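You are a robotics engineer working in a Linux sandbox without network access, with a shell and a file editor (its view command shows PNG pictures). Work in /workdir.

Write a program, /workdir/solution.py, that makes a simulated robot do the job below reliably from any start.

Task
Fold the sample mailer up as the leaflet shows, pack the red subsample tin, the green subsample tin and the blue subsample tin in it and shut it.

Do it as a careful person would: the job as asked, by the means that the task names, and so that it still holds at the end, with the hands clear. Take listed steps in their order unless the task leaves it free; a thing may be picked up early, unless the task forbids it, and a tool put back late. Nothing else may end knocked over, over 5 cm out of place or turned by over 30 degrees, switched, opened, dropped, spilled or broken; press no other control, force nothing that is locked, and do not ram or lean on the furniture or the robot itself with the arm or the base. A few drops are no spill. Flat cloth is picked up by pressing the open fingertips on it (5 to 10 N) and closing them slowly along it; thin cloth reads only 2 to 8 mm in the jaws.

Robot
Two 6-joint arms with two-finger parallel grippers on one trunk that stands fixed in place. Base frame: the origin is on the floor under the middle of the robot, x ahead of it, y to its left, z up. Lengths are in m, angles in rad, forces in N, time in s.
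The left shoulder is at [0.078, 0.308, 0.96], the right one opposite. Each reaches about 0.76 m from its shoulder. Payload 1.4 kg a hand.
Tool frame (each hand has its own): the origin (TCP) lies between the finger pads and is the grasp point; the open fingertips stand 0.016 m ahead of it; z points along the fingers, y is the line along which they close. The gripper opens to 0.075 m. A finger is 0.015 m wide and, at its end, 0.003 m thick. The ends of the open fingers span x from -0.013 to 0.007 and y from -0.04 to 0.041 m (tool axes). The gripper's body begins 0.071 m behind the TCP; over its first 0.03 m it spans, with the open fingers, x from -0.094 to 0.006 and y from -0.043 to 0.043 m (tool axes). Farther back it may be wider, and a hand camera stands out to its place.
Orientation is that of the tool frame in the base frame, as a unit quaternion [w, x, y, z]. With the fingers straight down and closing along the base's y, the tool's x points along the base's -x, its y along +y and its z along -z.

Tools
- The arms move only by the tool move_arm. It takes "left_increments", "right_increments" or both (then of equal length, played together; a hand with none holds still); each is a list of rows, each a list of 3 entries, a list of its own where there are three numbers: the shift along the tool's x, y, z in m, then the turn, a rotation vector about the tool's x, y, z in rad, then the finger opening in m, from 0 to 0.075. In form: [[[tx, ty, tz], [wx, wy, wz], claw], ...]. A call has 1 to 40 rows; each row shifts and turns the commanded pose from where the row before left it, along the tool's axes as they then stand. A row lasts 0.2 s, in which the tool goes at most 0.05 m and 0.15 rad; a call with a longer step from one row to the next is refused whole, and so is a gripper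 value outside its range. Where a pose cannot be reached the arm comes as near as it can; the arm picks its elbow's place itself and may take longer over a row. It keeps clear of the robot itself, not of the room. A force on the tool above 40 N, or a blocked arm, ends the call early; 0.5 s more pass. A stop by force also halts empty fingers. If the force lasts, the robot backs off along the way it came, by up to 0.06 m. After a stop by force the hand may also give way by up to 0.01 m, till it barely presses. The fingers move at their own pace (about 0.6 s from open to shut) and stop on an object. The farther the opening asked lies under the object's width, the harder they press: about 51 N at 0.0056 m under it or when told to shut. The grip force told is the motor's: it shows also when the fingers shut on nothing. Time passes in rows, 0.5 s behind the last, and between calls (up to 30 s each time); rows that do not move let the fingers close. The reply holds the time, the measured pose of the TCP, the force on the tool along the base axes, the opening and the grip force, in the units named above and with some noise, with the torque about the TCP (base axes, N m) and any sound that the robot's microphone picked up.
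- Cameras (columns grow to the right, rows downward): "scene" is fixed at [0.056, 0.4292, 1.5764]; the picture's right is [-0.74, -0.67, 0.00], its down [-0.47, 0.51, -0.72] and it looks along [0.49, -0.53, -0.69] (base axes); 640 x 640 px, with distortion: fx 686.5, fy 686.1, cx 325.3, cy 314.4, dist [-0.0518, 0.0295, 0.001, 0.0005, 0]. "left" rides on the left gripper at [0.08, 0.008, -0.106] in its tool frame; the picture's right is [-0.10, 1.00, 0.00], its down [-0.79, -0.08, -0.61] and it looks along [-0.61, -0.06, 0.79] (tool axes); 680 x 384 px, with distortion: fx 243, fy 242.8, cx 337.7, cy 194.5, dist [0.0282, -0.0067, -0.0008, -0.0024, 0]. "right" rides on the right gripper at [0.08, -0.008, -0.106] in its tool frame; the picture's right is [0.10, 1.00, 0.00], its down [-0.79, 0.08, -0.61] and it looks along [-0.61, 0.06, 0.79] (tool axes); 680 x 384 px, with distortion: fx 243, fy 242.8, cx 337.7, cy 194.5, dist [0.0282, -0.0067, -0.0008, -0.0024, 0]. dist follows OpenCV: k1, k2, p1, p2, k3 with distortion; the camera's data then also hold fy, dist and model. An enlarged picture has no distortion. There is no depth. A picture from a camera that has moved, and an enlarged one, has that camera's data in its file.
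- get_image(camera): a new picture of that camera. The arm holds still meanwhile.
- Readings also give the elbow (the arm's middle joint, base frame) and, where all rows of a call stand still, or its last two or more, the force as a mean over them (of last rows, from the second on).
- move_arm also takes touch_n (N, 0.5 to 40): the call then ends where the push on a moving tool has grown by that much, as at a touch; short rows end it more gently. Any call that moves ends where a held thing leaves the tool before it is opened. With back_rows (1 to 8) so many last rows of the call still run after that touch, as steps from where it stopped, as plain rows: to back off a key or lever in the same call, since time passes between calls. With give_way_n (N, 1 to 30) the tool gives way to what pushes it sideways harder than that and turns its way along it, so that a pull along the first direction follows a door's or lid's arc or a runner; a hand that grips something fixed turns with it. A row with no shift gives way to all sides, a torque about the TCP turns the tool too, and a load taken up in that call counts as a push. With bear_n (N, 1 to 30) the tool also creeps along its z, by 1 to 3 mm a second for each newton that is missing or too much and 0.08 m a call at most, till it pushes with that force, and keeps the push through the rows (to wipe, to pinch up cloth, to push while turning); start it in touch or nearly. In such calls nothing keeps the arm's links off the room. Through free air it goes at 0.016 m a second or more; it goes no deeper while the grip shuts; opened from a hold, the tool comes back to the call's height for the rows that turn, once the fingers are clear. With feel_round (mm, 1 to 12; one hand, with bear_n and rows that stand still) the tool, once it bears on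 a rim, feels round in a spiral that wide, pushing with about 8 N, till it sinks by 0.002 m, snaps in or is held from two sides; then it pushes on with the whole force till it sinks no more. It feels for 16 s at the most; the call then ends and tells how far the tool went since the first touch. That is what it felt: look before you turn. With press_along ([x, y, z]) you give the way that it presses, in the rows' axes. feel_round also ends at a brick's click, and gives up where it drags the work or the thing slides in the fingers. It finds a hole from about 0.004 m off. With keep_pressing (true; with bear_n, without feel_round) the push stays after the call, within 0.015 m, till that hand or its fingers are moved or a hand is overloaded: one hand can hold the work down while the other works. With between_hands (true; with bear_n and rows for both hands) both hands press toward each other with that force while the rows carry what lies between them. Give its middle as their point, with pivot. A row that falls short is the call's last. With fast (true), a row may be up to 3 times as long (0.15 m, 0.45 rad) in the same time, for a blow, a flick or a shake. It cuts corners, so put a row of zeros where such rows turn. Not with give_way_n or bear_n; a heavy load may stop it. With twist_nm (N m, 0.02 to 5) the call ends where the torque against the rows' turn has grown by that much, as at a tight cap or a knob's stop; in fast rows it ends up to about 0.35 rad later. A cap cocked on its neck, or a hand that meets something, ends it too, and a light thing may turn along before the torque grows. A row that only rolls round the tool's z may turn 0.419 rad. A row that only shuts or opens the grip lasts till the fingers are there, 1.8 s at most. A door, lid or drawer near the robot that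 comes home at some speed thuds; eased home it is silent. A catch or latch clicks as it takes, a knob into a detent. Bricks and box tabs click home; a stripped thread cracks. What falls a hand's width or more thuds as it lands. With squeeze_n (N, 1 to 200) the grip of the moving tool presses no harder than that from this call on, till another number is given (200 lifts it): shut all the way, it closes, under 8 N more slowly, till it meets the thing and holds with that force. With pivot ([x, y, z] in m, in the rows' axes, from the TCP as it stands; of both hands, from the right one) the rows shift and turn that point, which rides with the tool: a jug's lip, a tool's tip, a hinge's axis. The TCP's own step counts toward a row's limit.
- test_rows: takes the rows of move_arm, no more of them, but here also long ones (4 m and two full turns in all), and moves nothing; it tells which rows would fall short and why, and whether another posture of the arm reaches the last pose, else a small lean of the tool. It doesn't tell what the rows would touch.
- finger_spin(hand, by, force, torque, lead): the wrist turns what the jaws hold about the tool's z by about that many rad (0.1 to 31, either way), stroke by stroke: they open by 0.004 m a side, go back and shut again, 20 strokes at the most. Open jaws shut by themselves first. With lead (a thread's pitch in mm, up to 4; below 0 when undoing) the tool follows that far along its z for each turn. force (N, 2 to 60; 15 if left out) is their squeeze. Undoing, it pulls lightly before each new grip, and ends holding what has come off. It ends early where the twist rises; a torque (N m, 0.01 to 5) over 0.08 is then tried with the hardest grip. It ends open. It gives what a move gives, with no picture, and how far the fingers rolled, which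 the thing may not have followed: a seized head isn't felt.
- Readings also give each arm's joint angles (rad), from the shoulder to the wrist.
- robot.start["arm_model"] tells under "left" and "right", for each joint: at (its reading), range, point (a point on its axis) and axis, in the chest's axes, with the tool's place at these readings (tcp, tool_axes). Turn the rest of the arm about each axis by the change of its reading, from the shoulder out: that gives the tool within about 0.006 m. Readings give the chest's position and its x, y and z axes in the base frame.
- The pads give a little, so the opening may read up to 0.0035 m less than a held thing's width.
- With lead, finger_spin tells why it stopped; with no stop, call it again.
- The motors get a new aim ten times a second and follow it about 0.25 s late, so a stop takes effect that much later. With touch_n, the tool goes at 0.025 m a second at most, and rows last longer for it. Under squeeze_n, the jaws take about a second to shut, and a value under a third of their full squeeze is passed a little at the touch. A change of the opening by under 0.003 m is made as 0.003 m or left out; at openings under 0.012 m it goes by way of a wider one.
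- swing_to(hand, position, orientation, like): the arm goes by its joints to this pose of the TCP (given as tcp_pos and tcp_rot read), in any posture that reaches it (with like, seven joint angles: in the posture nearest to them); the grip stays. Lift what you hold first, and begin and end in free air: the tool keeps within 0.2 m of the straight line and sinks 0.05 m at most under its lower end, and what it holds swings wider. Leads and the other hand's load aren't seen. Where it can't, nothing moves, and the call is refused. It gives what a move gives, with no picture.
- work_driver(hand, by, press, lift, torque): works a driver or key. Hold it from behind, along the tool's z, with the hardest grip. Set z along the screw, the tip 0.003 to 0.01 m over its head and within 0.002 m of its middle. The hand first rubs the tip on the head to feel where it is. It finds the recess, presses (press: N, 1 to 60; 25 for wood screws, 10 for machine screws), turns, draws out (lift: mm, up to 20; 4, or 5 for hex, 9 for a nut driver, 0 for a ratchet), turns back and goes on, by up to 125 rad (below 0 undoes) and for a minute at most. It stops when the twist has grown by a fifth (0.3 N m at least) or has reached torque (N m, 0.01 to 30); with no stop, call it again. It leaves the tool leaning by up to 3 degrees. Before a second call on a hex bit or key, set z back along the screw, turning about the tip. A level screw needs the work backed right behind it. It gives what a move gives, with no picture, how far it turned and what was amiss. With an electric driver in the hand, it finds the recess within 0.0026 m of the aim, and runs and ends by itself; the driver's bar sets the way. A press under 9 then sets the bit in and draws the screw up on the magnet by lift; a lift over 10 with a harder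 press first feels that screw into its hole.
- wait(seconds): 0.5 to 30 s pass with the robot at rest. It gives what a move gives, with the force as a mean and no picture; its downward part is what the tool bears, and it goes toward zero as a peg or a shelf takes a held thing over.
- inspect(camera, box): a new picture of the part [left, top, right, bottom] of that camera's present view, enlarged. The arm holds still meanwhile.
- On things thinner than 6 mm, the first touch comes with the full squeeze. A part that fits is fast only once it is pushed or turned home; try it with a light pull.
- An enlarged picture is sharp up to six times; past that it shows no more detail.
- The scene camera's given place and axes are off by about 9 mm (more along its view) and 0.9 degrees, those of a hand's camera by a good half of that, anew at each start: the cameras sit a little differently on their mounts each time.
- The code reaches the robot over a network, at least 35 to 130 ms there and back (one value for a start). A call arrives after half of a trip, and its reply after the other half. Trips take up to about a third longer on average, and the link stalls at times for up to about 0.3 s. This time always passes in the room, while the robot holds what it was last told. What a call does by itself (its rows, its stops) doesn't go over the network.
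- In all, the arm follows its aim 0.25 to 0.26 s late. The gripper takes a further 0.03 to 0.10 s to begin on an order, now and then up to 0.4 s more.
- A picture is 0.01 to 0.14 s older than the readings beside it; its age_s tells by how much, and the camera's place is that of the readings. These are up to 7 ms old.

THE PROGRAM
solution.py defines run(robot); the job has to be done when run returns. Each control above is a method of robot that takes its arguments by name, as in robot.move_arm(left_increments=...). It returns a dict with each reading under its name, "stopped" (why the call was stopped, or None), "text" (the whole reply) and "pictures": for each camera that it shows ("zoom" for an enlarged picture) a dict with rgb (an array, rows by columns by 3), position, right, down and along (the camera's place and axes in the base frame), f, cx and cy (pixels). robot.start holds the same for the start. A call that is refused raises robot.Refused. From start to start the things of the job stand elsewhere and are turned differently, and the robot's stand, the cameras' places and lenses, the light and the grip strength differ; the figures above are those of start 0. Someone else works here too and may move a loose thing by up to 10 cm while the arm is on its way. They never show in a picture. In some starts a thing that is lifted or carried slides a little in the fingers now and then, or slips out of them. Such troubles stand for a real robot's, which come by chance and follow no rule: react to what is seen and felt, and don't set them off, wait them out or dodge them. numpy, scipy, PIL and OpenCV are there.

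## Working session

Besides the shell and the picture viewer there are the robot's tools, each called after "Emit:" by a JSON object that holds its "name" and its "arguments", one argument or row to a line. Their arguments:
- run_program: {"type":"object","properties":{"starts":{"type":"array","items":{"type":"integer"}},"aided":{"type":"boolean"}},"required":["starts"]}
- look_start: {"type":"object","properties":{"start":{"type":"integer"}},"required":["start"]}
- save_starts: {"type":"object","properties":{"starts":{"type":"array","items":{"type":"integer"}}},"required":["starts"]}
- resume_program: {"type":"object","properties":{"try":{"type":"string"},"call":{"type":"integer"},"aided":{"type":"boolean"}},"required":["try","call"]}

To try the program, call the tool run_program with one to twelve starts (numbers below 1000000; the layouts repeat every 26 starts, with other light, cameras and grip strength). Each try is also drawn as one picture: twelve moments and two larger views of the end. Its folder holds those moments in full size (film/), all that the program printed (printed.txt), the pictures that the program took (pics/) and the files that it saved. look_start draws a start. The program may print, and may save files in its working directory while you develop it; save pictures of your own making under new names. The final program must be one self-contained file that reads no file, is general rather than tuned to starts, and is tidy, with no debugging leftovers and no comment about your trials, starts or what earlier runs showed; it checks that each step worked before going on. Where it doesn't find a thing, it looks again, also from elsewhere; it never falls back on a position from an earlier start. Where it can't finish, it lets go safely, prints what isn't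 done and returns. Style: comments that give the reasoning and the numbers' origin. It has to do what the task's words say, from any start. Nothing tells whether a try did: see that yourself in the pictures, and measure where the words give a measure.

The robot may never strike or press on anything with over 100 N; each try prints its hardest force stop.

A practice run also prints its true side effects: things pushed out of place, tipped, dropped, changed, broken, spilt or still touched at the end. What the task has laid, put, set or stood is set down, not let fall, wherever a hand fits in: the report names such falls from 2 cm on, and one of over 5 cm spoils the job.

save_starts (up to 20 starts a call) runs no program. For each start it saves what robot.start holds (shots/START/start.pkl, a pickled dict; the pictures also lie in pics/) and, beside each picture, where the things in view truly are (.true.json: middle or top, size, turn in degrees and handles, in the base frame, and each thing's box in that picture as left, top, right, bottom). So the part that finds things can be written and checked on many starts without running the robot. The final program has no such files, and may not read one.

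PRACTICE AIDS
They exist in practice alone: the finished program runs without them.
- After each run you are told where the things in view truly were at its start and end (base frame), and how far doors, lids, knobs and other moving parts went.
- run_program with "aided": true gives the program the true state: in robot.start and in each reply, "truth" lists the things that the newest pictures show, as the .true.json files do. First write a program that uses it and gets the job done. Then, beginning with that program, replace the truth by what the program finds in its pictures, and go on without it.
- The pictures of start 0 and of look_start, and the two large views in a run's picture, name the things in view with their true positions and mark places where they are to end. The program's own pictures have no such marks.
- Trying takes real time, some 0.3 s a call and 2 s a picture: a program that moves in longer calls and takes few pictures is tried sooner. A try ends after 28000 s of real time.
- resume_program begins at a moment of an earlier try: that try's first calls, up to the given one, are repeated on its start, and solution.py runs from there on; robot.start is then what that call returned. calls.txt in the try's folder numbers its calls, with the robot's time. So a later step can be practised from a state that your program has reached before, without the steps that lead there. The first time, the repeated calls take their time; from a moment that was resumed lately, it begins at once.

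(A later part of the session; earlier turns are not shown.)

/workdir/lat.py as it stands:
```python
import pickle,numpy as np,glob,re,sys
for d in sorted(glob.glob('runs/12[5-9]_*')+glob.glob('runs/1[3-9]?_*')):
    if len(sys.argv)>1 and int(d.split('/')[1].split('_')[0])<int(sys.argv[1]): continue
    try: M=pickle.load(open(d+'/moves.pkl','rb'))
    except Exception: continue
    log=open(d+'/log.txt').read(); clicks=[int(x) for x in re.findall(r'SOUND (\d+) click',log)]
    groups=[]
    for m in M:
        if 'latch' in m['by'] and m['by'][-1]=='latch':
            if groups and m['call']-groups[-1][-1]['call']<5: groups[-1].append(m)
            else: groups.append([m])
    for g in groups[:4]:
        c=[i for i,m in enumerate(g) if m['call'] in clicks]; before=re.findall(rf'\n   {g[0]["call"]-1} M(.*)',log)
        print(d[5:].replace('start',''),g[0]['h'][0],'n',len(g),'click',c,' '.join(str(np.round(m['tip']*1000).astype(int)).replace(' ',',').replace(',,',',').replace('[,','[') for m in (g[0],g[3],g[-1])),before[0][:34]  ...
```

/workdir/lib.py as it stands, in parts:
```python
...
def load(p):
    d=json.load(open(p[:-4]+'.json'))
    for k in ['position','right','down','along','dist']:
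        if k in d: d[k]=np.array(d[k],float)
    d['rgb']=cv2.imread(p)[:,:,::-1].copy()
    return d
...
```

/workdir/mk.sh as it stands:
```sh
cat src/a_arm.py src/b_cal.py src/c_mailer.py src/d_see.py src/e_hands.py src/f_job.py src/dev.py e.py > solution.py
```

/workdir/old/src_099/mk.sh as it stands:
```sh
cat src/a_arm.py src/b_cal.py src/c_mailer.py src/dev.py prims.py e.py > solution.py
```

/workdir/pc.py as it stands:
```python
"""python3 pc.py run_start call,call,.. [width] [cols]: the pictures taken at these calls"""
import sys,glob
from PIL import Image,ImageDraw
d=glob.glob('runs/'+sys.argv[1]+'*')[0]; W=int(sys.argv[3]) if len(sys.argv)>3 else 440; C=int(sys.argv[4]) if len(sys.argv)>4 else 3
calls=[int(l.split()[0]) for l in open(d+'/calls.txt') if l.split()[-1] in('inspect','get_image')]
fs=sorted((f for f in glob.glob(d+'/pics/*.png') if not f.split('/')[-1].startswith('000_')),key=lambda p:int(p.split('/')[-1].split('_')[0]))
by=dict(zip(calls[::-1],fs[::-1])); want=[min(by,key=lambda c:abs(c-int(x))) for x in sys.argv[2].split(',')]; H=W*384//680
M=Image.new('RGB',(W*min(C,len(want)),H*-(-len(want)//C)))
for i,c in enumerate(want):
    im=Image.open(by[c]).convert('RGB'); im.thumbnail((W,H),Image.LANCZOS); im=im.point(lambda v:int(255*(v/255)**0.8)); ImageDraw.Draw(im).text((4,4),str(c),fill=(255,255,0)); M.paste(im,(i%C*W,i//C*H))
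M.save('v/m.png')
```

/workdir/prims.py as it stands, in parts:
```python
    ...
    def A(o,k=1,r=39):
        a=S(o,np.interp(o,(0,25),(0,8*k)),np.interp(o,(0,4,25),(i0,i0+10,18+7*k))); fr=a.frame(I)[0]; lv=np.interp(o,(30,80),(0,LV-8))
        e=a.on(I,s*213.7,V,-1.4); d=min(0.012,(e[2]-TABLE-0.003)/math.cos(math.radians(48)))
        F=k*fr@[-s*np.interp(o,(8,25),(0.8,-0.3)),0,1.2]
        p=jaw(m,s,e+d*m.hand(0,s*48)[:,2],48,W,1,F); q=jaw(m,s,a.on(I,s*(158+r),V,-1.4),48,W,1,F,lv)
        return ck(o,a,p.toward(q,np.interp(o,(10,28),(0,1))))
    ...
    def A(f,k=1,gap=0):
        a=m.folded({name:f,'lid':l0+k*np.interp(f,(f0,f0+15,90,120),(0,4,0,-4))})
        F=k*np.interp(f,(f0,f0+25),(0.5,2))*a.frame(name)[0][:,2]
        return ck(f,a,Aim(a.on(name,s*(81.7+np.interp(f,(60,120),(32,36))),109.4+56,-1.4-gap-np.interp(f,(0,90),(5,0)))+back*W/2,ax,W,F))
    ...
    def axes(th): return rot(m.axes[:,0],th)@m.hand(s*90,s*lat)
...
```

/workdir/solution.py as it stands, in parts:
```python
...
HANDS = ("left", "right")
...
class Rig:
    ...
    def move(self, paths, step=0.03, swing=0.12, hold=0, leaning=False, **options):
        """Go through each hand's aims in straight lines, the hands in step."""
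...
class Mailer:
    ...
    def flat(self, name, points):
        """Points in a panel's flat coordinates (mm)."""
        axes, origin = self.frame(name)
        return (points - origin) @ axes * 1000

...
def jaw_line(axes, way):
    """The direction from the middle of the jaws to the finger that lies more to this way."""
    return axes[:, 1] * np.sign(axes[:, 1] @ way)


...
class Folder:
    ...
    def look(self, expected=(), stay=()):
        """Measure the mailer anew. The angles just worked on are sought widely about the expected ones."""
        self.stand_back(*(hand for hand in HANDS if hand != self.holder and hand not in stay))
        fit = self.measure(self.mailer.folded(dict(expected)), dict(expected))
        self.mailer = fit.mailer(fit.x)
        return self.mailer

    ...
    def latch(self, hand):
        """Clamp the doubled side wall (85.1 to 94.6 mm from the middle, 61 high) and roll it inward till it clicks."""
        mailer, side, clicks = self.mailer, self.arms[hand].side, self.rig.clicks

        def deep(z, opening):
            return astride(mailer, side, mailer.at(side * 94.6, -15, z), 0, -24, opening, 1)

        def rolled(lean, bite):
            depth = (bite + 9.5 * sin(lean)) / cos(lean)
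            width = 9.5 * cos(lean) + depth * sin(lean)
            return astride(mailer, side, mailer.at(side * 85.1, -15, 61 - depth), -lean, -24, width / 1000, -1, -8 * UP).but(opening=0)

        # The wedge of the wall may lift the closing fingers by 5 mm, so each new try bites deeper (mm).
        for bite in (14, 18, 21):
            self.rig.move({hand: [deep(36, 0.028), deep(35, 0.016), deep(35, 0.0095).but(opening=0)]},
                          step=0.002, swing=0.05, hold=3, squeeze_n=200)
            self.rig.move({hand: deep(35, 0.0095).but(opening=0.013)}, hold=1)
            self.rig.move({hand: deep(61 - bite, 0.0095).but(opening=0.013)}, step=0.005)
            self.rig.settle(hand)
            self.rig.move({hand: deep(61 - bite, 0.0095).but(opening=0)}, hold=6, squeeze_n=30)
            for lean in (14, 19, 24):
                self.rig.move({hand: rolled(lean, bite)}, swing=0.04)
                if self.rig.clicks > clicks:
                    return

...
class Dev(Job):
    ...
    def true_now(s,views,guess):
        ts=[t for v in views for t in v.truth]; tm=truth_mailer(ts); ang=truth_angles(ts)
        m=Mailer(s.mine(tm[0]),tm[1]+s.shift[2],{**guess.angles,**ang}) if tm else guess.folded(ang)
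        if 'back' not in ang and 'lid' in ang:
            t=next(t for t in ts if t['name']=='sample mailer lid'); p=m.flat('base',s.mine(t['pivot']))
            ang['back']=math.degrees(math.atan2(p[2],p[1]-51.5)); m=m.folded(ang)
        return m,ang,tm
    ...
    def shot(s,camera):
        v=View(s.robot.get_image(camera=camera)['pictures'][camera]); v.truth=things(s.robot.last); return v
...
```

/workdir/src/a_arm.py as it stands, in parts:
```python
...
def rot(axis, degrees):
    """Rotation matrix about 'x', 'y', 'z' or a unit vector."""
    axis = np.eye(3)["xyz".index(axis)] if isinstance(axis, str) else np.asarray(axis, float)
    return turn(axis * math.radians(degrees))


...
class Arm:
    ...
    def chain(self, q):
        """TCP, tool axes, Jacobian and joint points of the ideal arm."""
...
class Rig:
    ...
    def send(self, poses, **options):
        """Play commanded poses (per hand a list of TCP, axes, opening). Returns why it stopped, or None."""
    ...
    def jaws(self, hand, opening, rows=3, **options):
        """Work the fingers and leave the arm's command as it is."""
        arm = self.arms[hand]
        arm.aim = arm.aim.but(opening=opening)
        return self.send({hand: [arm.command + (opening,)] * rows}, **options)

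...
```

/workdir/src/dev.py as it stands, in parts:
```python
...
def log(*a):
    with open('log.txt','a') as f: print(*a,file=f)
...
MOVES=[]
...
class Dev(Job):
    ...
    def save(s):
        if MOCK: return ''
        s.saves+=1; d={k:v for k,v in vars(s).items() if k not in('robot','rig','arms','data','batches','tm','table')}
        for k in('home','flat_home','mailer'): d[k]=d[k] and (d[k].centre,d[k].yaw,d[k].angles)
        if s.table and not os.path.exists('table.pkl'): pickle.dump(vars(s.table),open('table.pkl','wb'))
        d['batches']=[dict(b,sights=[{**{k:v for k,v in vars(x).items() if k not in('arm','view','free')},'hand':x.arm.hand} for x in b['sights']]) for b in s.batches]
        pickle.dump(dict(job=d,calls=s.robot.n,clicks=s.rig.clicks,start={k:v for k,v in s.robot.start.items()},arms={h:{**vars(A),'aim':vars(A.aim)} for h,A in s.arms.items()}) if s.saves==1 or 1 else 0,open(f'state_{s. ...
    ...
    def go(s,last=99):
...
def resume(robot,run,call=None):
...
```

```bash
cd /workdir && cat runs/134*/log.txt | cut -c1-200
```

```text
607 pack the blue tin
   grip L18 tip-0,0 w40.6
   622 M-3,-2,0    
   636 M-2,-2,0    
   no red 639 0.16
   no blue 642 0.70
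   tins(7) r[0 1] g[0 0] b[-2  0] @[0 2] @[-44   1] @[47 -2]
643 crease the right wing
   654 M-7,-8,-0 fw=89   
   667 M-9,-6,1 l=-14 rlw=56   
667 fold the right wing in
   679 M-10,-5,1 l=-14 rlw=98   
DONE
MB 154 calls 679 pics 18 time 1111 real 126
```

```bash
cd /workdir && cat > e.py <<'E'
def run(robot):
    job=resume(robot,'132_start70',490); job.go(7)
E
sh mk.sh
```

```text
(no output)
```

Emit:
{"name": "resume_program", "arguments": {
  "try": "132_start70",
  "call": 490,
  "aided": true
}}

```text
start 70: the program ran to its end; ended at 993 s after 85 calls; force stops 0; side effects: mailer front is still touched; picture: runs/135_start70/film.png
truly, at the start (base frame, m): sample mailer middle [0.488, -0.065, 0.741], turned 98.0 degrees; subsample tin middle [0.449, 0.197, 0.749], turned -142.0 degrees; sample mailer inside top [0.484, -0.066, 0.743], turned 98.0 degrees; subsample tin middle [0.431, 0.301, 0.749], turned -116.0 degrees; subsample tin middle [0.348, -0.286, 0.749], turned 64.0 degrees; sample mailer right lid wing middle [0.316, 0.016, 0.741], turned to 0.0 degrees (shut 90.0, open 0.0); sample mailer right back ear middle [0.394, 0.036, 0.741], turned to 0.0 degrees (shut 90.0, open 0.0); sample mailer right inner wall middle [0.463, 0.12, 0.741], turned to 0.0 degrees (shut 90.0, open 0.0); sample mailer right wall top middle [0.467, 0.088, 0.741], turned to -0.0 degrees (shut 90.0, open 0.0); sample mailer left lid wing middle [0.343, -0.189, 0.741], turned to 0.0 degrees (shut 90.0, open 0.0); sample mailer right outer wall middle [0.471, 0.056, 0.741], turned to -0.0 degrees (shut 90.0, open 0.0); sample mailer tuck flap middle [0.255, -0.096, 0.741], turned to -0.0 degrees (shut 90.0, open 0.0); sample mailer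 lid middle [0.33, -0.086, 0.741], turned to -0.0 degrees (shut 90.0, open 0.0); sample mailer left back ear middle [0.424, -0.187, 0.741], turned to 0.0 degrees (shut 90.0, open 0.0); sample mailer back wall middle [0.408, -0.076, 0.741], turned to -0.0 degrees (shut 90.0, open 0.0); sample mailer right front ear middle [0.551, 0.057, 0.741], turned to -0.0 degrees (shut 90.0, open 0.0)
truly, at the end (base frame, m): sample mailer middle [0.423, -0.026, 0.743], turned -95.0 degrees; subsample tin middle [0.523, 0.323, 0.749], turned -124.0 degrees; sample mailer inside top [0.427, -0.026, 0.744], turned -95.0 degrees; subsample tin middle [0.422, 0.322, 0.749], turned -112.0 degrees; subsample tin middle [0.346, -0.379, 0.749], turned 45.0 degrees; sample mailer left front ear middle [0.402, 0.067, 0.77], turned to 89.4 degrees (shut 90.0, open 0.0); sample mailer left wall top middle [0.43, 0.064, 0.801], turned to 83.9 degrees (shut 90.0, open 0.0); sample mailer left inner wall middle [0.431, 0.06, 0.773], turned to 95.3 degrees (shut 90.0, open 0.0); sample mailer front wall middle [0.371, -0.021, 0.77], turned to 89.0 degrees (shut 90.0, open 0.0); sample mailer left outer wall middle [0.431, 0.067, 0.772], turned to 89.5 degrees (shut 90.0, open 0.0); sample mailer left back ear middle [0.46, 0.061, 0.771], turned to 89.4 degrees (shut 90.0, open 0.0); sample mailer back wall middle [0.475, -0.03, 0.773], turned to 89.2 degrees (shut 90.0, open 0.0); sample mailer left lid wing middle [0.483, 0.072, 0.852], turned to 0.3 degrees (shut 90.0, open 0.0); sample mailer lid middle [0.474, -0.03, 0.852], turned to -0.3 degrees (shut 90.0, open 0.0); sample mailer right front ear middle [0.386, -0.113, 0.77], turned to 89.4 degrees (shut 90.0, open 0.0); sample mailer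 right inner wall middle [0.415, -0.112, 0.773], turned to 94.6 degrees (shut 90.0, open 0.0)
truly, parts that move: sample mailer right lid wing turns from 90 (shut) to 0 (open) degrees: 0 at the start, -23.3 to 27.6 on the way, -6.6 at the end; sample mailer right back ear turns from 90 (shut) to 0 (open) degrees: 0 at the start, -73.4 to 133.3 on the way, 89.4 at the end; sample mailer right inner wall turns from 90 (shut) to 0 (open) degrees: 0 at the start, 0 to 110.6 on the way, 94.6 at the end; sample mailer right wall top turns from 90 (shut) to 0 (open) degrees: -0 at the start, -0.6 to 85.9 on the way, 84.6 at the end; sample mailer left lid wing turns from 90 (shut) to 0 (open) degrees: 0 at the start, -0.1 to 0.4 on the way, 0.3 at the end; sample mailer right outer wall turns from 90 (shut) to 0 (open) degrees: -0 at the start, -0.2 to 90.4 on the way, 89.5 at the end; sample mailer tuck flap turns from 90 (shut) to 0 (open) degrees: -0 at the start, -0 to 0.1 on the way, 0 at the end; sample mailer lid turns from 90 (shut) to 0 (open) degrees: -0 at the start, -12.2 to 7.4 on the way, -0.3 at the end
```

```bash
cd /workdir && cat runs/135*/log.txt | cut -c1-200
```

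```text
490 roll the left inner wall down till it clicks
   498 M8,-3,1 low=92 lwt=60 liw=49 lwt!53 liw!59 lbe!90  
  SOUND 505 click
   510 M7,-3,1 bw=89 lfe=88 lbe=89 low=89 lwt=86 liw=90   
510 raise the right side wall
   516 M6,1,0    
   527 M0,-4,0 fw=88   
   546 M-0,-4,1 rbe=86 row=48 rwt=2 riw=15   
546 roll the right inner wall down till it clicks
   561 M-1,-4,0 row=84 rwt=82 riw=49   
  STOP 565 row 1 (right hand): the held thing left the t
   swing 566 l [0 0 1] 0.7
   swing 567 r [0 0 0] 0.8
  SOUND 570 click
   575 M-0,-4,1 rfe=89 rbe=90 row=90 rwt=74 riw=93   
DONE
MB 140 calls 575 pics 14 time 992 real 191
```

```bash
cd /workdir && cat > e.py <<'E'
def run(robot):
    job=resume(robot,'132_start70',490); job.go(7)
E
sh mk.sh; sed -i 's/for bite in (14, 18, 21)/for bite in (3, 18, 21)/' solution.py
```

```text
(no output)
```

Emit:
{"name": "resume_program", "arguments": {
  "try": "132_start70",
  "call": 490,
  "aided": true
}}

```text
start 70: the program ran to its end; ended at 1597 s after 437 calls; force stops 0; side effects: mailer front is still touched; picture: runs/136_start70/film.png
truly, at the start (base frame, m): sample mailer middle [0.488, -0.065, 0.741], turned 98.0 degrees; subsample tin middle [0.449, 0.197, 0.749], turned -142.0 degrees; sample mailer inside top [0.484, -0.066, 0.743], turned 98.0 degrees; subsample tin middle [0.431, 0.301, 0.749], turned -116.0 degrees; subsample tin middle [0.348, -0.286, 0.749], turned 64.0 degrees; sample mailer right lid wing middle [0.316, 0.016, 0.741], turned to 0.0 degrees (shut 90.0, open 0.0); sample mailer right back ear middle [0.394, 0.036, 0.741], turned to 0.0 degrees (shut 90.0, open 0.0); sample mailer right inner wall middle [0.463, 0.12, 0.741], turned to 0.0 degrees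 (shut 90.0, open 0.0); sample mailer right wall top middle [0.467, 0.088, 0.741], turned to -0.0 degrees (shut 90.0, open 0.0); sample mailer left lid wing middle [0.343, -0.189, 0.741], turned to 0.0 degrees (shut 90.0, open 0.0); sample mailer right outer wall middle [0.471, 0.056, 0.741], turned to -0.0 degrees (shut 90.0, open 0.0); sample mailer tuck flap middle [0.255, -0.096, 0.741], turned to -0.0 degrees (shut 90.0, open 0.0); sample mailer lid middle [0.33, -0.086, 0.741], turned to -0.0 degrees (shut 90.0, open 0.0); sample mailer left back ear middle [0.424, -0.187, 0.741], turned to 0.0 degrees (shut 90.0, open 0.0); sample mailer back wall middle [0.408, -0.076, 0.741], turned to -0.0 degrees (shut 90.0, open 0.0); sample mailer right front ear middle [0.551, 0.057, 0.741], turned to -0.0 degrees (shut 90.0, open 0.0)
truly, at the end (base frame, m): sample mailer middle [0.425, -0.013, 0.742], turned -95.0 degrees; subsample tin middle [0.523, 0.323, 0.749], turned -124.0 degrees; sample mailer inside top [0.429, -0.014, 0.743], turned -95.0 degrees; subsample tin middle [0.422, 0.322, 0.749], turned -112.0 degrees; subsample tin middle [0.346, -0.379, 0.749], turned 45.0 degrees; sample mailer left front ear middle [0.404, 0.079, 0.769], turned to 89.4 degrees (shut 90.0, open 0.0); sample mailer left wall top middle [0.433, 0.076, 0.8], turned to 83.9 degrees (shut 90.0, open 0.0); sample mailer left inner wall middle [0.433, 0.073, 0.772], turned to 95.4 degrees (shut 90.0, open 0.0); sample mailer left outer wall middle [0.433, 0.08, 0.771], turned to 89.5 degrees (shut 90.0, open 0.0); sample mailer front wall middle [0.374, -0.009, 0.77], turned to 89.4 degrees (shut 90.0, open 0.0); sample mailer left back ear middle [0.462, 0.074, 0.769], turned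 to 89.4 degrees (shut 90.0, open 0.0); sample mailer back wall middle [0.477, -0.018, 0.771], turned to 89.7 degrees (shut 90.0, open 0.0); sample mailer left lid wing middle [0.486, 0.085, 0.85], turned to 0.2 degrees (shut 90.0, open 0.0); sample mailer lid middle [0.477, -0.018, 0.85], turned to -0.2 degrees (shut 90.0, open 0.0); sample mailer right front ear middle [0.388, -0.103, 0.769], turned to 84.2 degrees (shut 90.0, open 0.0); sample mailer right back ear middle [0.446, -0.108, 0.769], turned to 84.7 degrees (shut 90.0, open 0.0)
truly, parts that move: sample mailer right lid wing turns from 90 (shut) to 0 (open) degrees: 0 at the start, -6.7 to 0 on the way, -6.7 at the end; sample mailer right back ear turns from 90 (shut) to 0 (open) degrees: 0 at the start, 0 to 90.1 on the way, 84.7 at the end; sample mailer right inner wall turns from 90 (shut) to 0 (open) degrees: 0 at the start, 0 to 113.2 on the way, 65.2 at the end; sample mailer right wall top turns from 90 (shut) to 0 (open) degrees: -0 at the start, -0.3 to 97.9 on the way, 56.2 at the end; sample mailer left lid wing turns from 90 (shut) to 0 (open) degrees: 0 at the start, 0 to 0.3 on the way, 0.2 at the end; sample mailer right outer wall turns from 90 (shut) to 0 (open) degrees: -0 at the start, -0 to 90.4 on the way, 40 at the end; sample mailer tuck flap turns from 90 (shut) to 0 (open) degrees: -0 at the start, -0 to -0 on the way, 0 at the end; sample mailer lid turns from 90 (shut) to 0 (open) degrees: -0 at the start, -0.3 to -0 on the way, -0.2 at the end
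```

```bash
cd /workdir && cat runs/136*/log.txt | cut -c1-200; python3 lat.py 136; cat > e.py <<'E'
def run(robot):
    job=resume(robot,'132_start51',607); rig=job.rig; jaws=rig.jaws; A=job.arms['right']
    def provoke(hand,opening,*a,**k):
        if opening==0.047 and not hasattr(job,'did'):
            job.did=1; q=A.q.copy(); q[3]=1.8; q[4]-=0.3
            pose=A.chain(q)[:2]; log('provoke')
            # the same place, with a wrist turned further than it goes
            try: rig.send({hand:[(A.command[0]+[0,0,0.1],A.command[1],0)]}); rig.send({hand:[(A.command[0],A.command[1]@rot('z',-130),0)]})
            except Trouble as e: log(job.robot.last['text'][-300:]); raise
        return jaws(hand,opening,*a,**k)
    rig.jaws=provoke; job.go(9)
    log([np.round(m['tip']*1000).tolist() for m in MOVES if m['by']==['stand_back','travel']])
E
sh mk.sh
```

```text
490 roll the left inner wall down till it clicks
   498 M7,-3,1 low=92 lwt=58 liw=51 liw!58 lbe!90  
  KEY 507 the left forearm leant on something, up to 5 N 
  SOUND 514 click
   519 M7,-2,1 bw=89 lfe=89 lbe=89 low=89 lwt=84 liw=91   
519 raise the right side wall
   525 M4,4,0    
   536 M-2,-2,-0 fw=88   
   555 M-3,-2,0 rbe=87 row=48 rwt=2 riw=14   
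555 roll the right inner wall down till it clicks
   567 M-3,-1,1 row=86 rwt=81 riw=52   
  STOP 572 row 1 (right hand): the held thing left the t
   swing 573 l [0 0 1] 0.8
   swing 574 r [0 0 0] 0.7
  KEY 588 the right forearm leant on something, up to 5 N 
  KEY 589 the right forearm leant on something, up to 4 N 
  FAR 590 right hand out of reach, approached as far as the arm can row 1 (row 1: the arm can't take that pose from this posture; short by 0.0 m and 0.052 rad)
   swing 591 l [ 6 -2  5] 0.9
   swing 592 r [0 0 0] 0.7
  TROUBLE 592 an arm fell short of its way roll_side/latch/_logged/move/send
   601 M-10,1,1 rfe=87 row=51 rwt=51   
601 roll the right inner wall down till it clicks
   613 M-5,-6,-0 fw=88   
   620 M-7,-6,1 row=91 rwt=64 riw=42 rwt!49 riw!59  
  KEY 638 the right forearm leant on something, up to 5 N 
  KEY 639 the right forearm leant on something, up to 5 N 
  KEY 647 the right forearm leant on something, up to 6 N 
  KEY 648 the right forearm leant on something, up to 6 N 
   652 M-8,-5,1 row=51 rwt=50 riw=56   
652 roll the right inner wall down till it clicks
   659 M-8,-6,1 row=91 rwt=57 riw=50 rwt!47 riw!62  
  STOP 663 row 1 (right hand): the held thing left the t
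   swing 664 l [1 0 1] 0.8
   swing 665 r [0 0 0] 0.7
   693 M-9,-4,1 row=52 rwt=48 riw=60   
693 roll the right inner wall down till it clicks
   700 M-11,-6,1 row=91 rwt=77 riw=49 rwt!64 riw!64  
   732 M-11,-4,1 row=52 rwt=48 riw=60   
732 roll the right inner wall down till it clicks
   739 M-11,-4,1 row=92 rwt=78 riw=51 rwt!67 riw!64  
   771 M-9,-5,0 row=51 rwt=63 riw=53 riw!64  
771 roll the right inner wall down till it clicks
   778 M-10,-6,0 row=91 rwt=63 riw=53 rwt!54 riw!64  
   810 M-10,-4,1 row=52 rwt=57 riw=56 riw!66  
810 roll the right inner wall down till it clicks
   817 M-11,-5,1 row=91 rwt=65 riw=50 rwt!50 riw!65  
   849 M-12,-4,1 row=52 rwt=52 riw=61   
849 roll the right inner wall down till it clicks
   856 M-10,-4,1 row=48 rwt=67 riw=51 riw!65 rwt!55  
   861 M-12,-4,1 row=36 rwt=50 riw=61   
861 raise the right side wall
   875 M-11,-4,1 row=42 rwt=74 riw=44 riw!64  
875 roll the right inner wall down till it clicks
   882 M-10,-4,1 row=48 rwt=69 riw=50 riw!64 rwt!55  
   887 M-12,-4,1 row=37 rwt=52 riw=59   
887 raise the right side wall
   901 M-11,-4,1 row=42 rwt=62 riw=59   
901 roll the right inner wall down till it clicks
   908 M-10,-5,0 rbe=82 row=52 rwt=60 riw=57  !5,-1  
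   913 M-11,-4,1 row=38 rwt=50 riw=60   
913 raise the right side wall
   927 M-11,-4,1 row=41 rwt=60 riw=61   
GIVEN UP cannot roll the right inner wall down till it clicks
MB 144 calls 927 pics 58 time 1597 real 946
136_70 l n 12 click [11] [5,-1,3] [-3,1,0] [-4,-2,0] 7,-3,1 low=92 lwt=58 liw=51 liw!58
Traceback (most recent call last):
  File "/workdir/lat.py", line 14, in <module>
    print(d[5:].replace('start',''),g[0]['h'][0],'n',len(g),'click',c,' '.join(str(np.round(m['tip']*1000).astype(int)).replace(' ',',').replace(',,',',').replace('[,','[') for m in (g[0],g[3],g[-1])),before[0][:34] if before else '')
                                                                                                                                                                                            ~^^^
IndexError: list index out of range
```

Emit:
{"name": "resume_program", "arguments": {
  "try": "132_start51",
  "call": 607,
  "aided": true
}}

```text
start 51: the program ran to its end; ended at 1069 s after 57 calls; force stops 0; side effects: none; picture: runs/137_start51/film.png
truly, at the start (base frame, m): sample mailer middle [0.453, -0.077, 0.741], turned -99.0 degrees; subsample tin middle [0.425, 0.196, 0.749], turned -178.0 degrees; sample mailer inside top [0.456, -0.078, 0.743], turned -99.0 degrees; subsample tin middle [0.508, 0.218, 0.749], turned -147.0 degrees; subsample tin middle [0.611, -0.343, 0.749], turned 21.0 degrees; sample mailer right front ear middle [0.357, -0.176, 0.741], turned to -0.0 degrees (shut 90.0, open 0.0); sample mailer front wall middle [0.373, -0.065, 0.741], turned to 0.0 degrees (shut 90.0, open 0.0); sample mailer right outer wall middle [0.434, -0.198, 0.741], turned to -0.0 degrees (shut 90.0, open 0.0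); sample mailer right wall top middle [0.429, -0.23, 0.741], turned to -0.0 degrees (shut 90.0, open 0.0); sample mailer right inner wall middle [0.424, -0.261, 0.741], turned to -0.0 degrees (shut 90.0, open 0.0); sample mailer left front ear middle [0.392, 0.046, 0.741], turned to -0.0 degrees (shut 90.0, open 0.0); sample mailer right back ear middle [0.513, -0.2, 0.741], turned to 0.0 degrees (shut 90.0, open 0.0); sample mailer back wall middle [0.532, -0.09, 0.741], turned to -0.0 degrees (shut 90.0, open 0.0); sample mailer left outer wall middle [0.471, 0.044, 0.741], turned to -0.0 degrees (shut 90.0, open 0.0); sample mailer left wall top middle [0.476, 0.076, 0.741], turned to -0.0 degrees (shut 90.0, open 0.0); sample mailer left back ear middle [0.548, 0.022, 0.741], turned to 0.0 degrees (shut 90.0, open 0.0)
truly, at the end (base frame, m): sample mailer middle [0.433, -0.031, 0.741], turned -94.0 degrees; subsample tin middle [0.436, -0.028, 0.752], turned 107.0 degrees; sample mailer inside top [0.437, -0.031, 0.743], turned -94.0 degrees; subsample tin middle [0.439, 0.014, 0.752], turned 130.0 degrees; subsample tin middle [0.431, -0.081, 0.752], turned 175.0 degrees; sample mailer right lid wing middle [0.501, -0.138, 0.845], turned to -6.2 degrees (shut 90.0, open 0.0); sample mailer right wall top middle [0.428, -0.121, 0.799], turned to 94.7 degrees (shut 90.0, open 0.0); sample mailer left wall top middle [0.439, 0.059, 0.799], turned to 94.9 degrees (shut 90.0, open 0.0); sample mailer left lid wing middle [0.512, 0.067, 0.846], turned to 0.2 degrees (shut 90.0, open 0.0); sample mailer right front ear middle [0.399, -0.119, 0.769], turned to 89.4 degrees (shut 90.0, open 0.0); sample mailer right outer wall middle [0.427, -0.124, 0.771], turned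 to 89.5 degrees (shut 90.0, open 0.0); sample mailer left front ear middle [0.41, 0.061, 0.769], turned to 89.4 degrees (shut 90.0, open 0.0); sample mailer right inner wall middle [0.428, -0.117, 0.771], turned to 84.5 degrees (shut 90.0, open 0.0); sample mailer left outer wall middle [0.44, 0.063, 0.771], turned to 89.5 degrees (shut 90.0, open 0.0); sample mailer right back ear middle [0.457, -0.123, 0.769], turned to 89.4 degrees (shut 90.0, open 0.0); sample mailer left inner wall middle [0.439, 0.055, 0.771], turned to 84.4 degrees (shut 90.0, open 0.0)
truly, parts that move: sample mailer right front ear turns from 90 (shut) to 0 (open) degrees: -0 at the start, -0 to 89.4 on the way, 89.4 at the end; sample mailer front wall turns from 90 (shut) to 0 (open) degrees: 0 at the start, 0 to 89.7 on the way, 89.7 at the end; sample mailer right outer wall turns from 90 (shut) to 0 (open) degrees: -0 at the start, -0 to 89.5 on the way, 89.5 at the end; sample mailer right wall top turns from 90 (shut) to 0 (open) degrees: -0 at the start, -0 to 95 on the way, 94.7 at the end; sample mailer right inner wall turns from 90 (shut) to 0 (open) degrees: -0 at the start, -0 to 84.6 on the way, 84.5 at the end; sample mailer left front ear turns from 90 (shut) to 0 (open) degrees: -0 at the start, -0 to 89.4 on the way, 89.4 at the end; sample mailer right back ear turns from 90 (shut) to 0 (open) degrees: 0 at the start, 0 to 89.4 on the way, 89.4 at the end; sample mailer back wall turns from 90 (shut) to 0 (open) degrees: -0 at the start, -0 to 89.4 on the way, 89.4 at the end
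```

```bash
cd /workdir && cat runs/137*/log.txt | cut -c1-400
```

```text
607 pack the blue tin
   grip L18 tip-5,5 w40.5
   622 M-3,-2,0    
provoke
  FAR 632 right hand out of reach, approached as far as the arm can row 9 (row 9: joint 6 at its end (1 is at the shoulder); short by 0.001 m and 0.052 rad)
   swing 633 l [0 1 0] 0.8
   swing 634 r [ 0  0 -1] 0.7
 -1.1]
right_ft_torque: [0.03, -0.03, -0.01]
right_gripper_width: 0.0405
right_gripper_force: 28.1
right_joint angles: [0.56, 0.44, 0.0, 1.88, 0.6, 1.29, -2.019]
right_elbow: [0.1721, -0.23, 1.1989]
chest position: [-0.0, -0.0001, 0.96]
chest axes: [[1.0, 0.0, 0.0], [0.0, 1.0, 0.0], [0.0, 0.0, 1.0]]
  TROUBLE 634 an arm fell short of its way pack/set_in/provoke/send
   641 M2,-2,2    
   no red 644 0.15
   tins(6) r[0 0] g[-2 -3] b[-165  277] @[-4  2] @[-46   2] @[36 15]
647 pack the blue tin
   657 M2,-3,2    
   no red 660 0.14
   no blue 663 0.69
   tins(7) r[0 0] g[ 0 -1] b[-2 -4] @[-4  2] @[-45   3] @[50  1]
DONE
MB 158 calls 664 pics 20 time 1068 real 51
[[3.0, -1.0, 0.0], [-1.0, 2.0, -2.0], [0.0, -0.0, 4.0], [0.0, -0.0, 2.0]]
```

```bash
cd /workdir && cat > e.py <<'E'
def run(robot):
    job=resume(robot,'132_start70',490); latch=job.latch; move=job.rig.move; job.STRICT=True
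    def traced(hand):
        if hand=='left': return latch(hand)
        def mv(paths,**kw):
            r=move(paths,**kw)
            if hand in paths:
                A=job.arms[hand]; m,ang,tm=job.true_now([job.shot(c) for c in ('scene','right')],job.mailer); a=[ang.get(f'{hand} {k}',np.nan) for k in('outer','top','inner')]
                j=jaw_line(A.axes,m.axes[:,0])*A.width/2
                log(job.robot.n,np.round(a),round(np.nansum(a)),'in',np.round(m.flat('base',A.tip-j)),'out',np.round(m.flat('base',A.tip+j)),'lean',round(math.degrees(math.asin(A.axes[:,2]@m.axes[:,0]))),'g',round(A.grip),'t',tm and tm[2],'ears',[round(ang.get(f'{hand} {k} ear',-1)) for k in('front','back')])
            return r
        job.rig.move=mv; latch(hand); job.rig.move=move; job.look(stay=HANDS); raise Halt
    job.latch=traced; job.go(7)
E
sh mk.sh; sed -i 's/for bite in (14, 18, 21)/for bite in ((14, 18) if hand=="left" else (21, 18, 10, 14))/' solution.py
```

```text
(no output)
```

Emit:
{"name": "resume_program", "arguments": {
  "try": "132_start70",
  "call": 490,
  "aided": true
}}

```text
start 70: the program ran to its end; ended at 859 s after 0 calls; force stops 0; side effects: mailer front is still touched; picture: runs/138_start70/film.png
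truly, at the start (base frame, m): sample mailer middle [0.488, -0.065, 0.741], turned 98.0 degrees; subsample tin middle [0.449, 0.197, 0.749], turned -142.0 degrees; sample mailer inside top [0.484, -0.066, 0.743], turned 98.0 degrees; subsample tin middle [0.431, 0.301, 0.749], turned -116.0 degrees; subsample tin middle [0.348, -0.286, 0.749], turned 64.0 degrees; sample mailer right lid wing middle [0.316, 0.016, 0.741], turned to 0.0 degrees (shut 90.0, open 0.0); sample mailer right back ear middle [0.394, 0.036, 0.741], turned to 0.0 degrees (shut 90.0, open 0.0); sample mailer right inner wall middle [0.463, 0.12, 0.741], turned to 0.0 degrees (shut 90.0, open 0.0); sample mailer right wall top middle [0.467, 0.088, 0.741], turned to -0.0 degrees (shut 90.0, open 0.0); sample mailer left lid wing middle [0.343, -0.189, 0.741], turned to 0.0 degrees (shut 90.0, open 0.0); sample mailer right outer wall middle [0.471, 0.056, 0.741], turned to -0.0 degrees (shut 90.0, open 0.0); sample mailer tuck flap middle [0.255, -0.096, 0.741], turned to -0.0 degrees (shut 90.0, open 0.0); sample mailer lid middle [0.33, -0.086, 0.741], turned to -0.0 degrees (shut 90.0, open 0.0); sample mailer left back ear middle [0.424, -0.187, 0.741], turned to 0.0 degrees (shut 90.0, open 0.0); sample mailer back wall middle [0.408, -0.076, 0.741], turned to -0.0 degrees (shut 90.0, open 0.0); sample mailer right front ear middle [0.551, 0.057, 0.741], turned to -0.0 degrees (shut 90.0, open 0.0)
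truly, at the end (base frame, m): sample mailer middle [0.425, -0.035, 0.741], turned -94.0 degrees; subsample tin middle [0.523, 0.323, 0.749], turned -124.0 degrees; sample mailer inside top [0.429, -0.035, 0.743], turned -94.0 degrees; subsample tin middle [0.422, 0.322, 0.749], turned -112.0 degrees; subsample tin middle [0.346, -0.379, 0.749], turned 45.0 degrees; sample mailer right front ear middle [0.387, -0.126, 0.77], turned to 79.9 degrees (shut 90.0, open 0.0); sample mailer front wall middle [0.372, -0.031, 0.77], turned to 87.2 degrees (shut 90.0, open 0.0); sample mailer right back ear middle [0.449, -0.132, 0.771], turned to 77.4 degrees (shut 90.0, open 0.0); sample mailer right outer wall middle [0.415, -0.157, 0.742], turned to 0.7 degrees (shut 90.0, open 0.0); sample mailer right wall top middle [0.413, -0.189, 0.742], turned to -0.3 degrees (shut 90.0, open 0.0); sample mailer back wall middle [0.478, -0.039, 0.771], turned to 85.3 degrees (shut 90.0, open 0.0); sample mailer right lid wing middle [0.48, -0.142, 0.849], turned to -6.5 degrees (shut 90.0, open 0.0); sample mailer lid middle [0.485, -0.039, 0.849], turned to -0.3 degrees (shut 90.0, open 0.0); sample mailer right inner wall middle [0.411, -0.22, 0.749], turned to 13.4 degrees (shut 90.0, open 0.0); sample mailer left front ear middle [0.401, 0.06, 0.77], turned to 84.1 degrees (shut 90.0, open 0.0); sample mailer left inner wall middle [0.432, 0.066, 0.802], turned to 58.8 degrees (shut 90.0, open 0.0)
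truly, parts that move: sample mailer right lid wing turns from 90 (shut) to 0 (open) degrees: 0 at the start, -6.5 to 0 on the way, -6.5 at the end; sample mailer right back ear turns from 90 (shut) to 0 (open) degrees: 0 at the start, 0 to 77.4 on the way, 77.4 at the end; sample mailer right inner wall turns from 90 (shut) to 0 (open) degrees: 0 at the start, 0 to 13.4 on the way, 13.4 at the end; sample mailer right wall top turns from 90 (shut) to 0 (open) degrees: -0 at the start, -0.3 to -0 on the way, -0.3 at the end; sample mailer left lid wing turns from 90 (shut) to 0 (open) degrees: 0 at the start, 0 to 0 on the way, 0 at the end; sample mailer right outer wall turns from 90 (shut) to 0 (open) degrees: -0 at the start, -0 to 0.7 on the way, 0.7 at the end; sample mailer tuck flap turns from 90 (shut) to 0 (open) degrees: -0 at the start, -0 to -0 on the way, -0 at the end; sample mailer lid turns from 90 (shut) to 0 (open) degrees: -0 at the start, -0.3 to -0 on the way, -0.3 at the end
```

```bash
cd /workdir && cat runs/138*/log.txt | cut -c1-200
```

```text
CRASH AttributeError("Can't get local object 'run.<locals>.traced'") [('work_through', 2302), ('attempt', 2504), ('save', 2502)]
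MB 100 calls 490 pics 0 time 0 real 0
```

```bash
cd /workdir && sed -i "s/if k not in('robot','rig','arms','data','batches','tm','table')}/if k not in('robot','rig','arms','data','batches','tm','table') and not callable(v)}/" src/dev.py; sh mk.sh; sed -i 's/for bite in (14, 18, 21)/for bite in ((14, 18) if hand=="left" else (21, 18, 10, 14))/' solution.py
```

```text
(no output)
```

Emit:
{"name": "resume_program", "arguments": {
  "try": "132_start70",
  "call": 490,
  "aided": true
}}

```text
start 70: the program ran to its end; ended at 981 s after 90 calls; force stops 0; side effects: mailer front is still touched; mailer right side is still touched; mailer right inner is still touched; picture: runs/139_start70/film.png
truly, at the start (base frame, m): sample mailer middle [0.488, -0.065, 0.741], turned 98.0 degrees; subsample tin middle [0.449, 0.197, 0.749], turned -142.0 degrees; sample mailer inside top [0.484, -0.066, 0.743], turned 98.0 degrees; subsample tin middle [0.431, 0.301, 0.749], turned -116.0 degrees; subsample tin middle [0.348, -0.286, 0.749], turned 64.0 degrees; sample mailer right lid wing middle [0.316, 0.016, 0.741], turned to 0.0 degrees (shut 90.0, open 0.0); sample mailer right back ear middle [0.394, 0.036, 0.741], turned to 0.0 degrees (shut 90.0, open 0.0); sample mailer right inner wall middle [0.463, 0.12, 0.741], turned to 0.0 degrees (shut 90.0, open 0.0); sample mailer right wall top middle [0.467, 0.088, 0.741], turned to -0.0 degrees (shut 90.0, open 0.0); sample mailer left lid wing middle [0.343, -0.189, 0.741], turned to 0.0 degrees (shut 90.0, open 0.0); sample mailer right outer wall middle [0.471, 0.056, 0.741], turned to -0.0 degrees (shut 90.0, open 0.0); sample mailer tuck flap middle [0.255, -0.096, 0.741], turned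 to -0.0 degrees (shut 90.0, open 0.0); sample mailer lid middle [0.33, -0.086, 0.741], turned to -0.0 degrees (shut 90.0, open 0.0); sample mailer left back ear middle [0.424, -0.187, 0.741], turned to 0.0 degrees (shut 90.0, open 0.0); sample mailer back wall middle [0.408, -0.076, 0.741], turned to -0.0 degrees (shut 90.0, open 0.0); sample mailer right front ear middle [0.551, 0.057, 0.741], turned to -0.0 degrees (shut 90.0, open 0.0)
truly, at the end (base frame, m): sample mailer middle [0.421, -0.025, 0.742], turned -96.0 degrees; subsample tin middle [0.523, 0.323, 0.749], turned -124.0 degrees; sample mailer inside top [0.425, -0.026, 0.743], turned -96.0 degrees; subsample tin middle [0.422, 0.322, 0.749], turned -112.0 degrees; subsample tin middle [0.346, -0.379, 0.749], turned 45.0 degrees; sample mailer right wall top middle [0.413, -0.114, 0.8], turned to 85.0 degrees (shut 90.0, open 0.0); sample mailer right front ear middle [0.383, -0.112, 0.769], turned to 90.0 degrees (shut 90.0, open 0.0); sample mailer right inner wall middle [0.413, -0.112, 0.772], turned to 95.4 degrees (shut 90.0, open 0.0); sample mailer right outer wall middle [0.412, -0.118, 0.771], turned to 90.4 degrees (shut 90.0, open 0.0); sample mailer left front ear middle [0.401, 0.067, 0.769], turned to 89.4 degrees (shut 90.0, open 0.0); sample mailer right back ear middle [0.442, -0.118, 0.77], turned to 90.0 degrees (shut 90.0, open 0.0); sample mailer left wall top middle [0.43, 0.064, 0.8], turned to 85.5 degrees (shut 90.0, open 0.0); sample mailer left inner wall middle [0.43, 0.061, 0.772], turned to 93.8 degrees (shut 90.0, open 0.0); sample mailer left outer wall middle [0.431, 0.068, 0.771], turned to 89.5 degrees (shut 90.0, open 0.0); sample mailer front wall middle [0.37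, -0.02, 0.77], turned to 89.6 degrees (shut 90.0, open 0.0); sample mailer right lid wing middle [0.468, -0.133, 0.85], turned to -6.6 degrees (shut 90.0, open 0.0)
truly, parts that move: sample mailer right lid wing turns from 90 (shut) to 0 (open) degrees: 0 at the start, -6.6 to 0 on the way, -6.6 at the end; sample mailer right back ear turns from 90 (shut) to 0 (open) degrees: 0 at the start, 0 to 90.1 on the way, 90 at the end; sample mailer right inner wall turns from 90 (shut) to 0 (open) degrees: 0 at the start, 0 to 112.6 on the way, 95.4 at the end; sample mailer right wall top turns from 90 (shut) to 0 (open) degrees: -0 at the start, -0.3 to 85 on the way, 85 at the end; sample mailer left lid wing turns from 90 (shut) to 0 (open) degrees: 0 at the start, 0 to 0.3 on the way, 0.3 at the end; sample mailer right outer wall turns from 90 (shut) to 0 (open) degrees: -0 at the start, -0 to 90.4 on the way, 90.4 at the end; sample mailer tuck flap turns from 90 (shut) to 0 (open) degrees: -0 at the start, -0 to -0 on the way, 0 at the end; sample mailer lid turns from 90 (shut) to 0 (open) degrees: -0 at the start, -0.3 to -0 on the way, -0.3 at the end
```

```bash
cd /workdir && cat runs/139*/log.txt | cut -c1-200
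```

```text
490 roll the left inner wall down till it clicks
   498 M8,-3,1 low=92 lwt=61 liw=48 lwt!52 liw!59 lbe!90  
  SOUND 505 click
   510 M7,-3,1 bw=89 lfe=89 lbe=90 low=89 lwt=83 liw=87   
510 raise the right side wall
   516 M6,2,0 lwt=88 liw=92   
   527 M-0,-6,0 fw=88   
   546 M-1,-6,0 rbe=86 row=48 rwt=2 riw=15   
546 roll the right inner wall down till it clicks
   561 M-1,-5,1 row=87 rwt=86 riw=60 riw!53  
564 [90. 76. 93.] 259 in [ 79. -16.  32.] out [ 93. -16.  32.] lean -2 g 54 t 0 ears [90, 90]
567 [90. 75. 95.] 260 in [ 80. -16.  32.] out [ 93. -16.  32.] lean -2 g 51 t 0 ears [90, 90]
570 [ 89.  69. 102.] 260 in [ 81. -15.  34.] out [ 94. -15.  33.] lean -2 g 2 t 0 ears [89, 89]
575 [ 90.  67. 113.] 270 in [ 85. -15.  36.] out [ 93. -15.  36.] lean -1 g 38 t 0 ears [90, 90]
  SOUND 576 click
578 [90. 85. 96.] 271 in [ 84. -13.  34.] out [ 97. -14.  37.] lean 12 g 31 t 0 ears [90, 90]
   580 M-1,-6,0 row=93 riw!95  
MB 143 calls 580 pics 24 time 980 real 166
```

```bash
cd /workdir && python3 - <<'E'
import pickle,numpy as np
M=pickle.load(open('/workdir/runs/136_start70/moves.pkl','rb'))
D=pickle.load(open('/workdir/runs/136_start70/data.pkl','rb'))
print(' | '.join(f"{m['call']} {m['by'][-1][:2]}{np.round(m['tip']*1000).astype(int)}F{np.round(m['F']).astype(int)}".replace('  ',' ') for m in M if m['h']=='right' and (568<=m['call']<=590 or 701<=m['call']<=730)))
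E
python3 pc.py 136_start70 699,700 440 2
```

```text
568 la[-1 4 -1]F[4 2 1] | 569 la[ 0 3 -1]F[3 4 0] | 570 la[ -3  3 -11]F[ 2 0 -7] | 575 se[0 0 0]F[1 1 1] | 576 la[1 1 3]F[-2 -1 6] | 577 la[2 2 4]F[-4 -4 12] | 578 la[2 2 4]F[-2 -4 12] | 579 la[2 2 5]F[-2 -5 12] | 580 la[ 3 -1 24]F[-2 0 13] | 581 la[ 6 2 24]F[-2 -2 10] | 582 la[ 6 2 16]F[-5 -2 2] | 584 se[ 6 2 16]F[-10 -5 22] | 585 la[10 3 17]F[-4 -2 13] | 586 la[11 6 18]F[-4 -4 17] | 587 la[11 7 19]F[-3 -3 17] | 588 la[12 8 20]F[-4 -4 16] | 589 la[11 2 24]F[ 0 0 12] | 701 la[14 8 23]F[0 1 8] | 702 la[15 13 25]F[-1 0 2] | 703 la[5 6 3]F[ 0 1 -2] | 705 se[0 2 4]F[0 1 6] | 706 la[2 6 3]F[-2 0 5] | 707 la[3 8 6]F[-3 -3 10] | 708 la[3 8 6]F[-3 -4 11] | 709 la[3 8 7]F[-3 -3 11] | 710 la[ 4 7 24]F[-2 2 13] | 711 la[ 4 8 26]F[-1 0 0] | 712 la[ 4 7 18]F[-5 -2 2] | 714 se[ 4 7 16]F[-9 -1 20] | 715 la[ 7 10 17]F[-5 -2 14] | 716 la[ 9 13 19]F[-4 -2 18] | 717 la[ 9 14 20]F[-3 -2 17] | 718 la[ 9 14 21]F[-4 -2 17] | 719 la[ 8 11 24]F[ 0 2 11] | 720 la[ 9 12 27]F[0 0 0] | 721 la[ 8 10 21]F[-4 -2 1] | 723 se[ 8 11 19]F[-8 -2 22] | 724 la[10 12 20]F[-2 -1 14] | 725 la[12 15 22]F[-4 -2 18] | 726 la[13 16 23]F[-3 -2 18] | 727 la[13 16 23]F[-4 -1 18] | 728 ro[ 9 3 24]F[0 4 9] | 729 ro[-1 1 0]F[4 3 0] | 730 tr[ 1 1 -1]F[-6 2 -2]
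```

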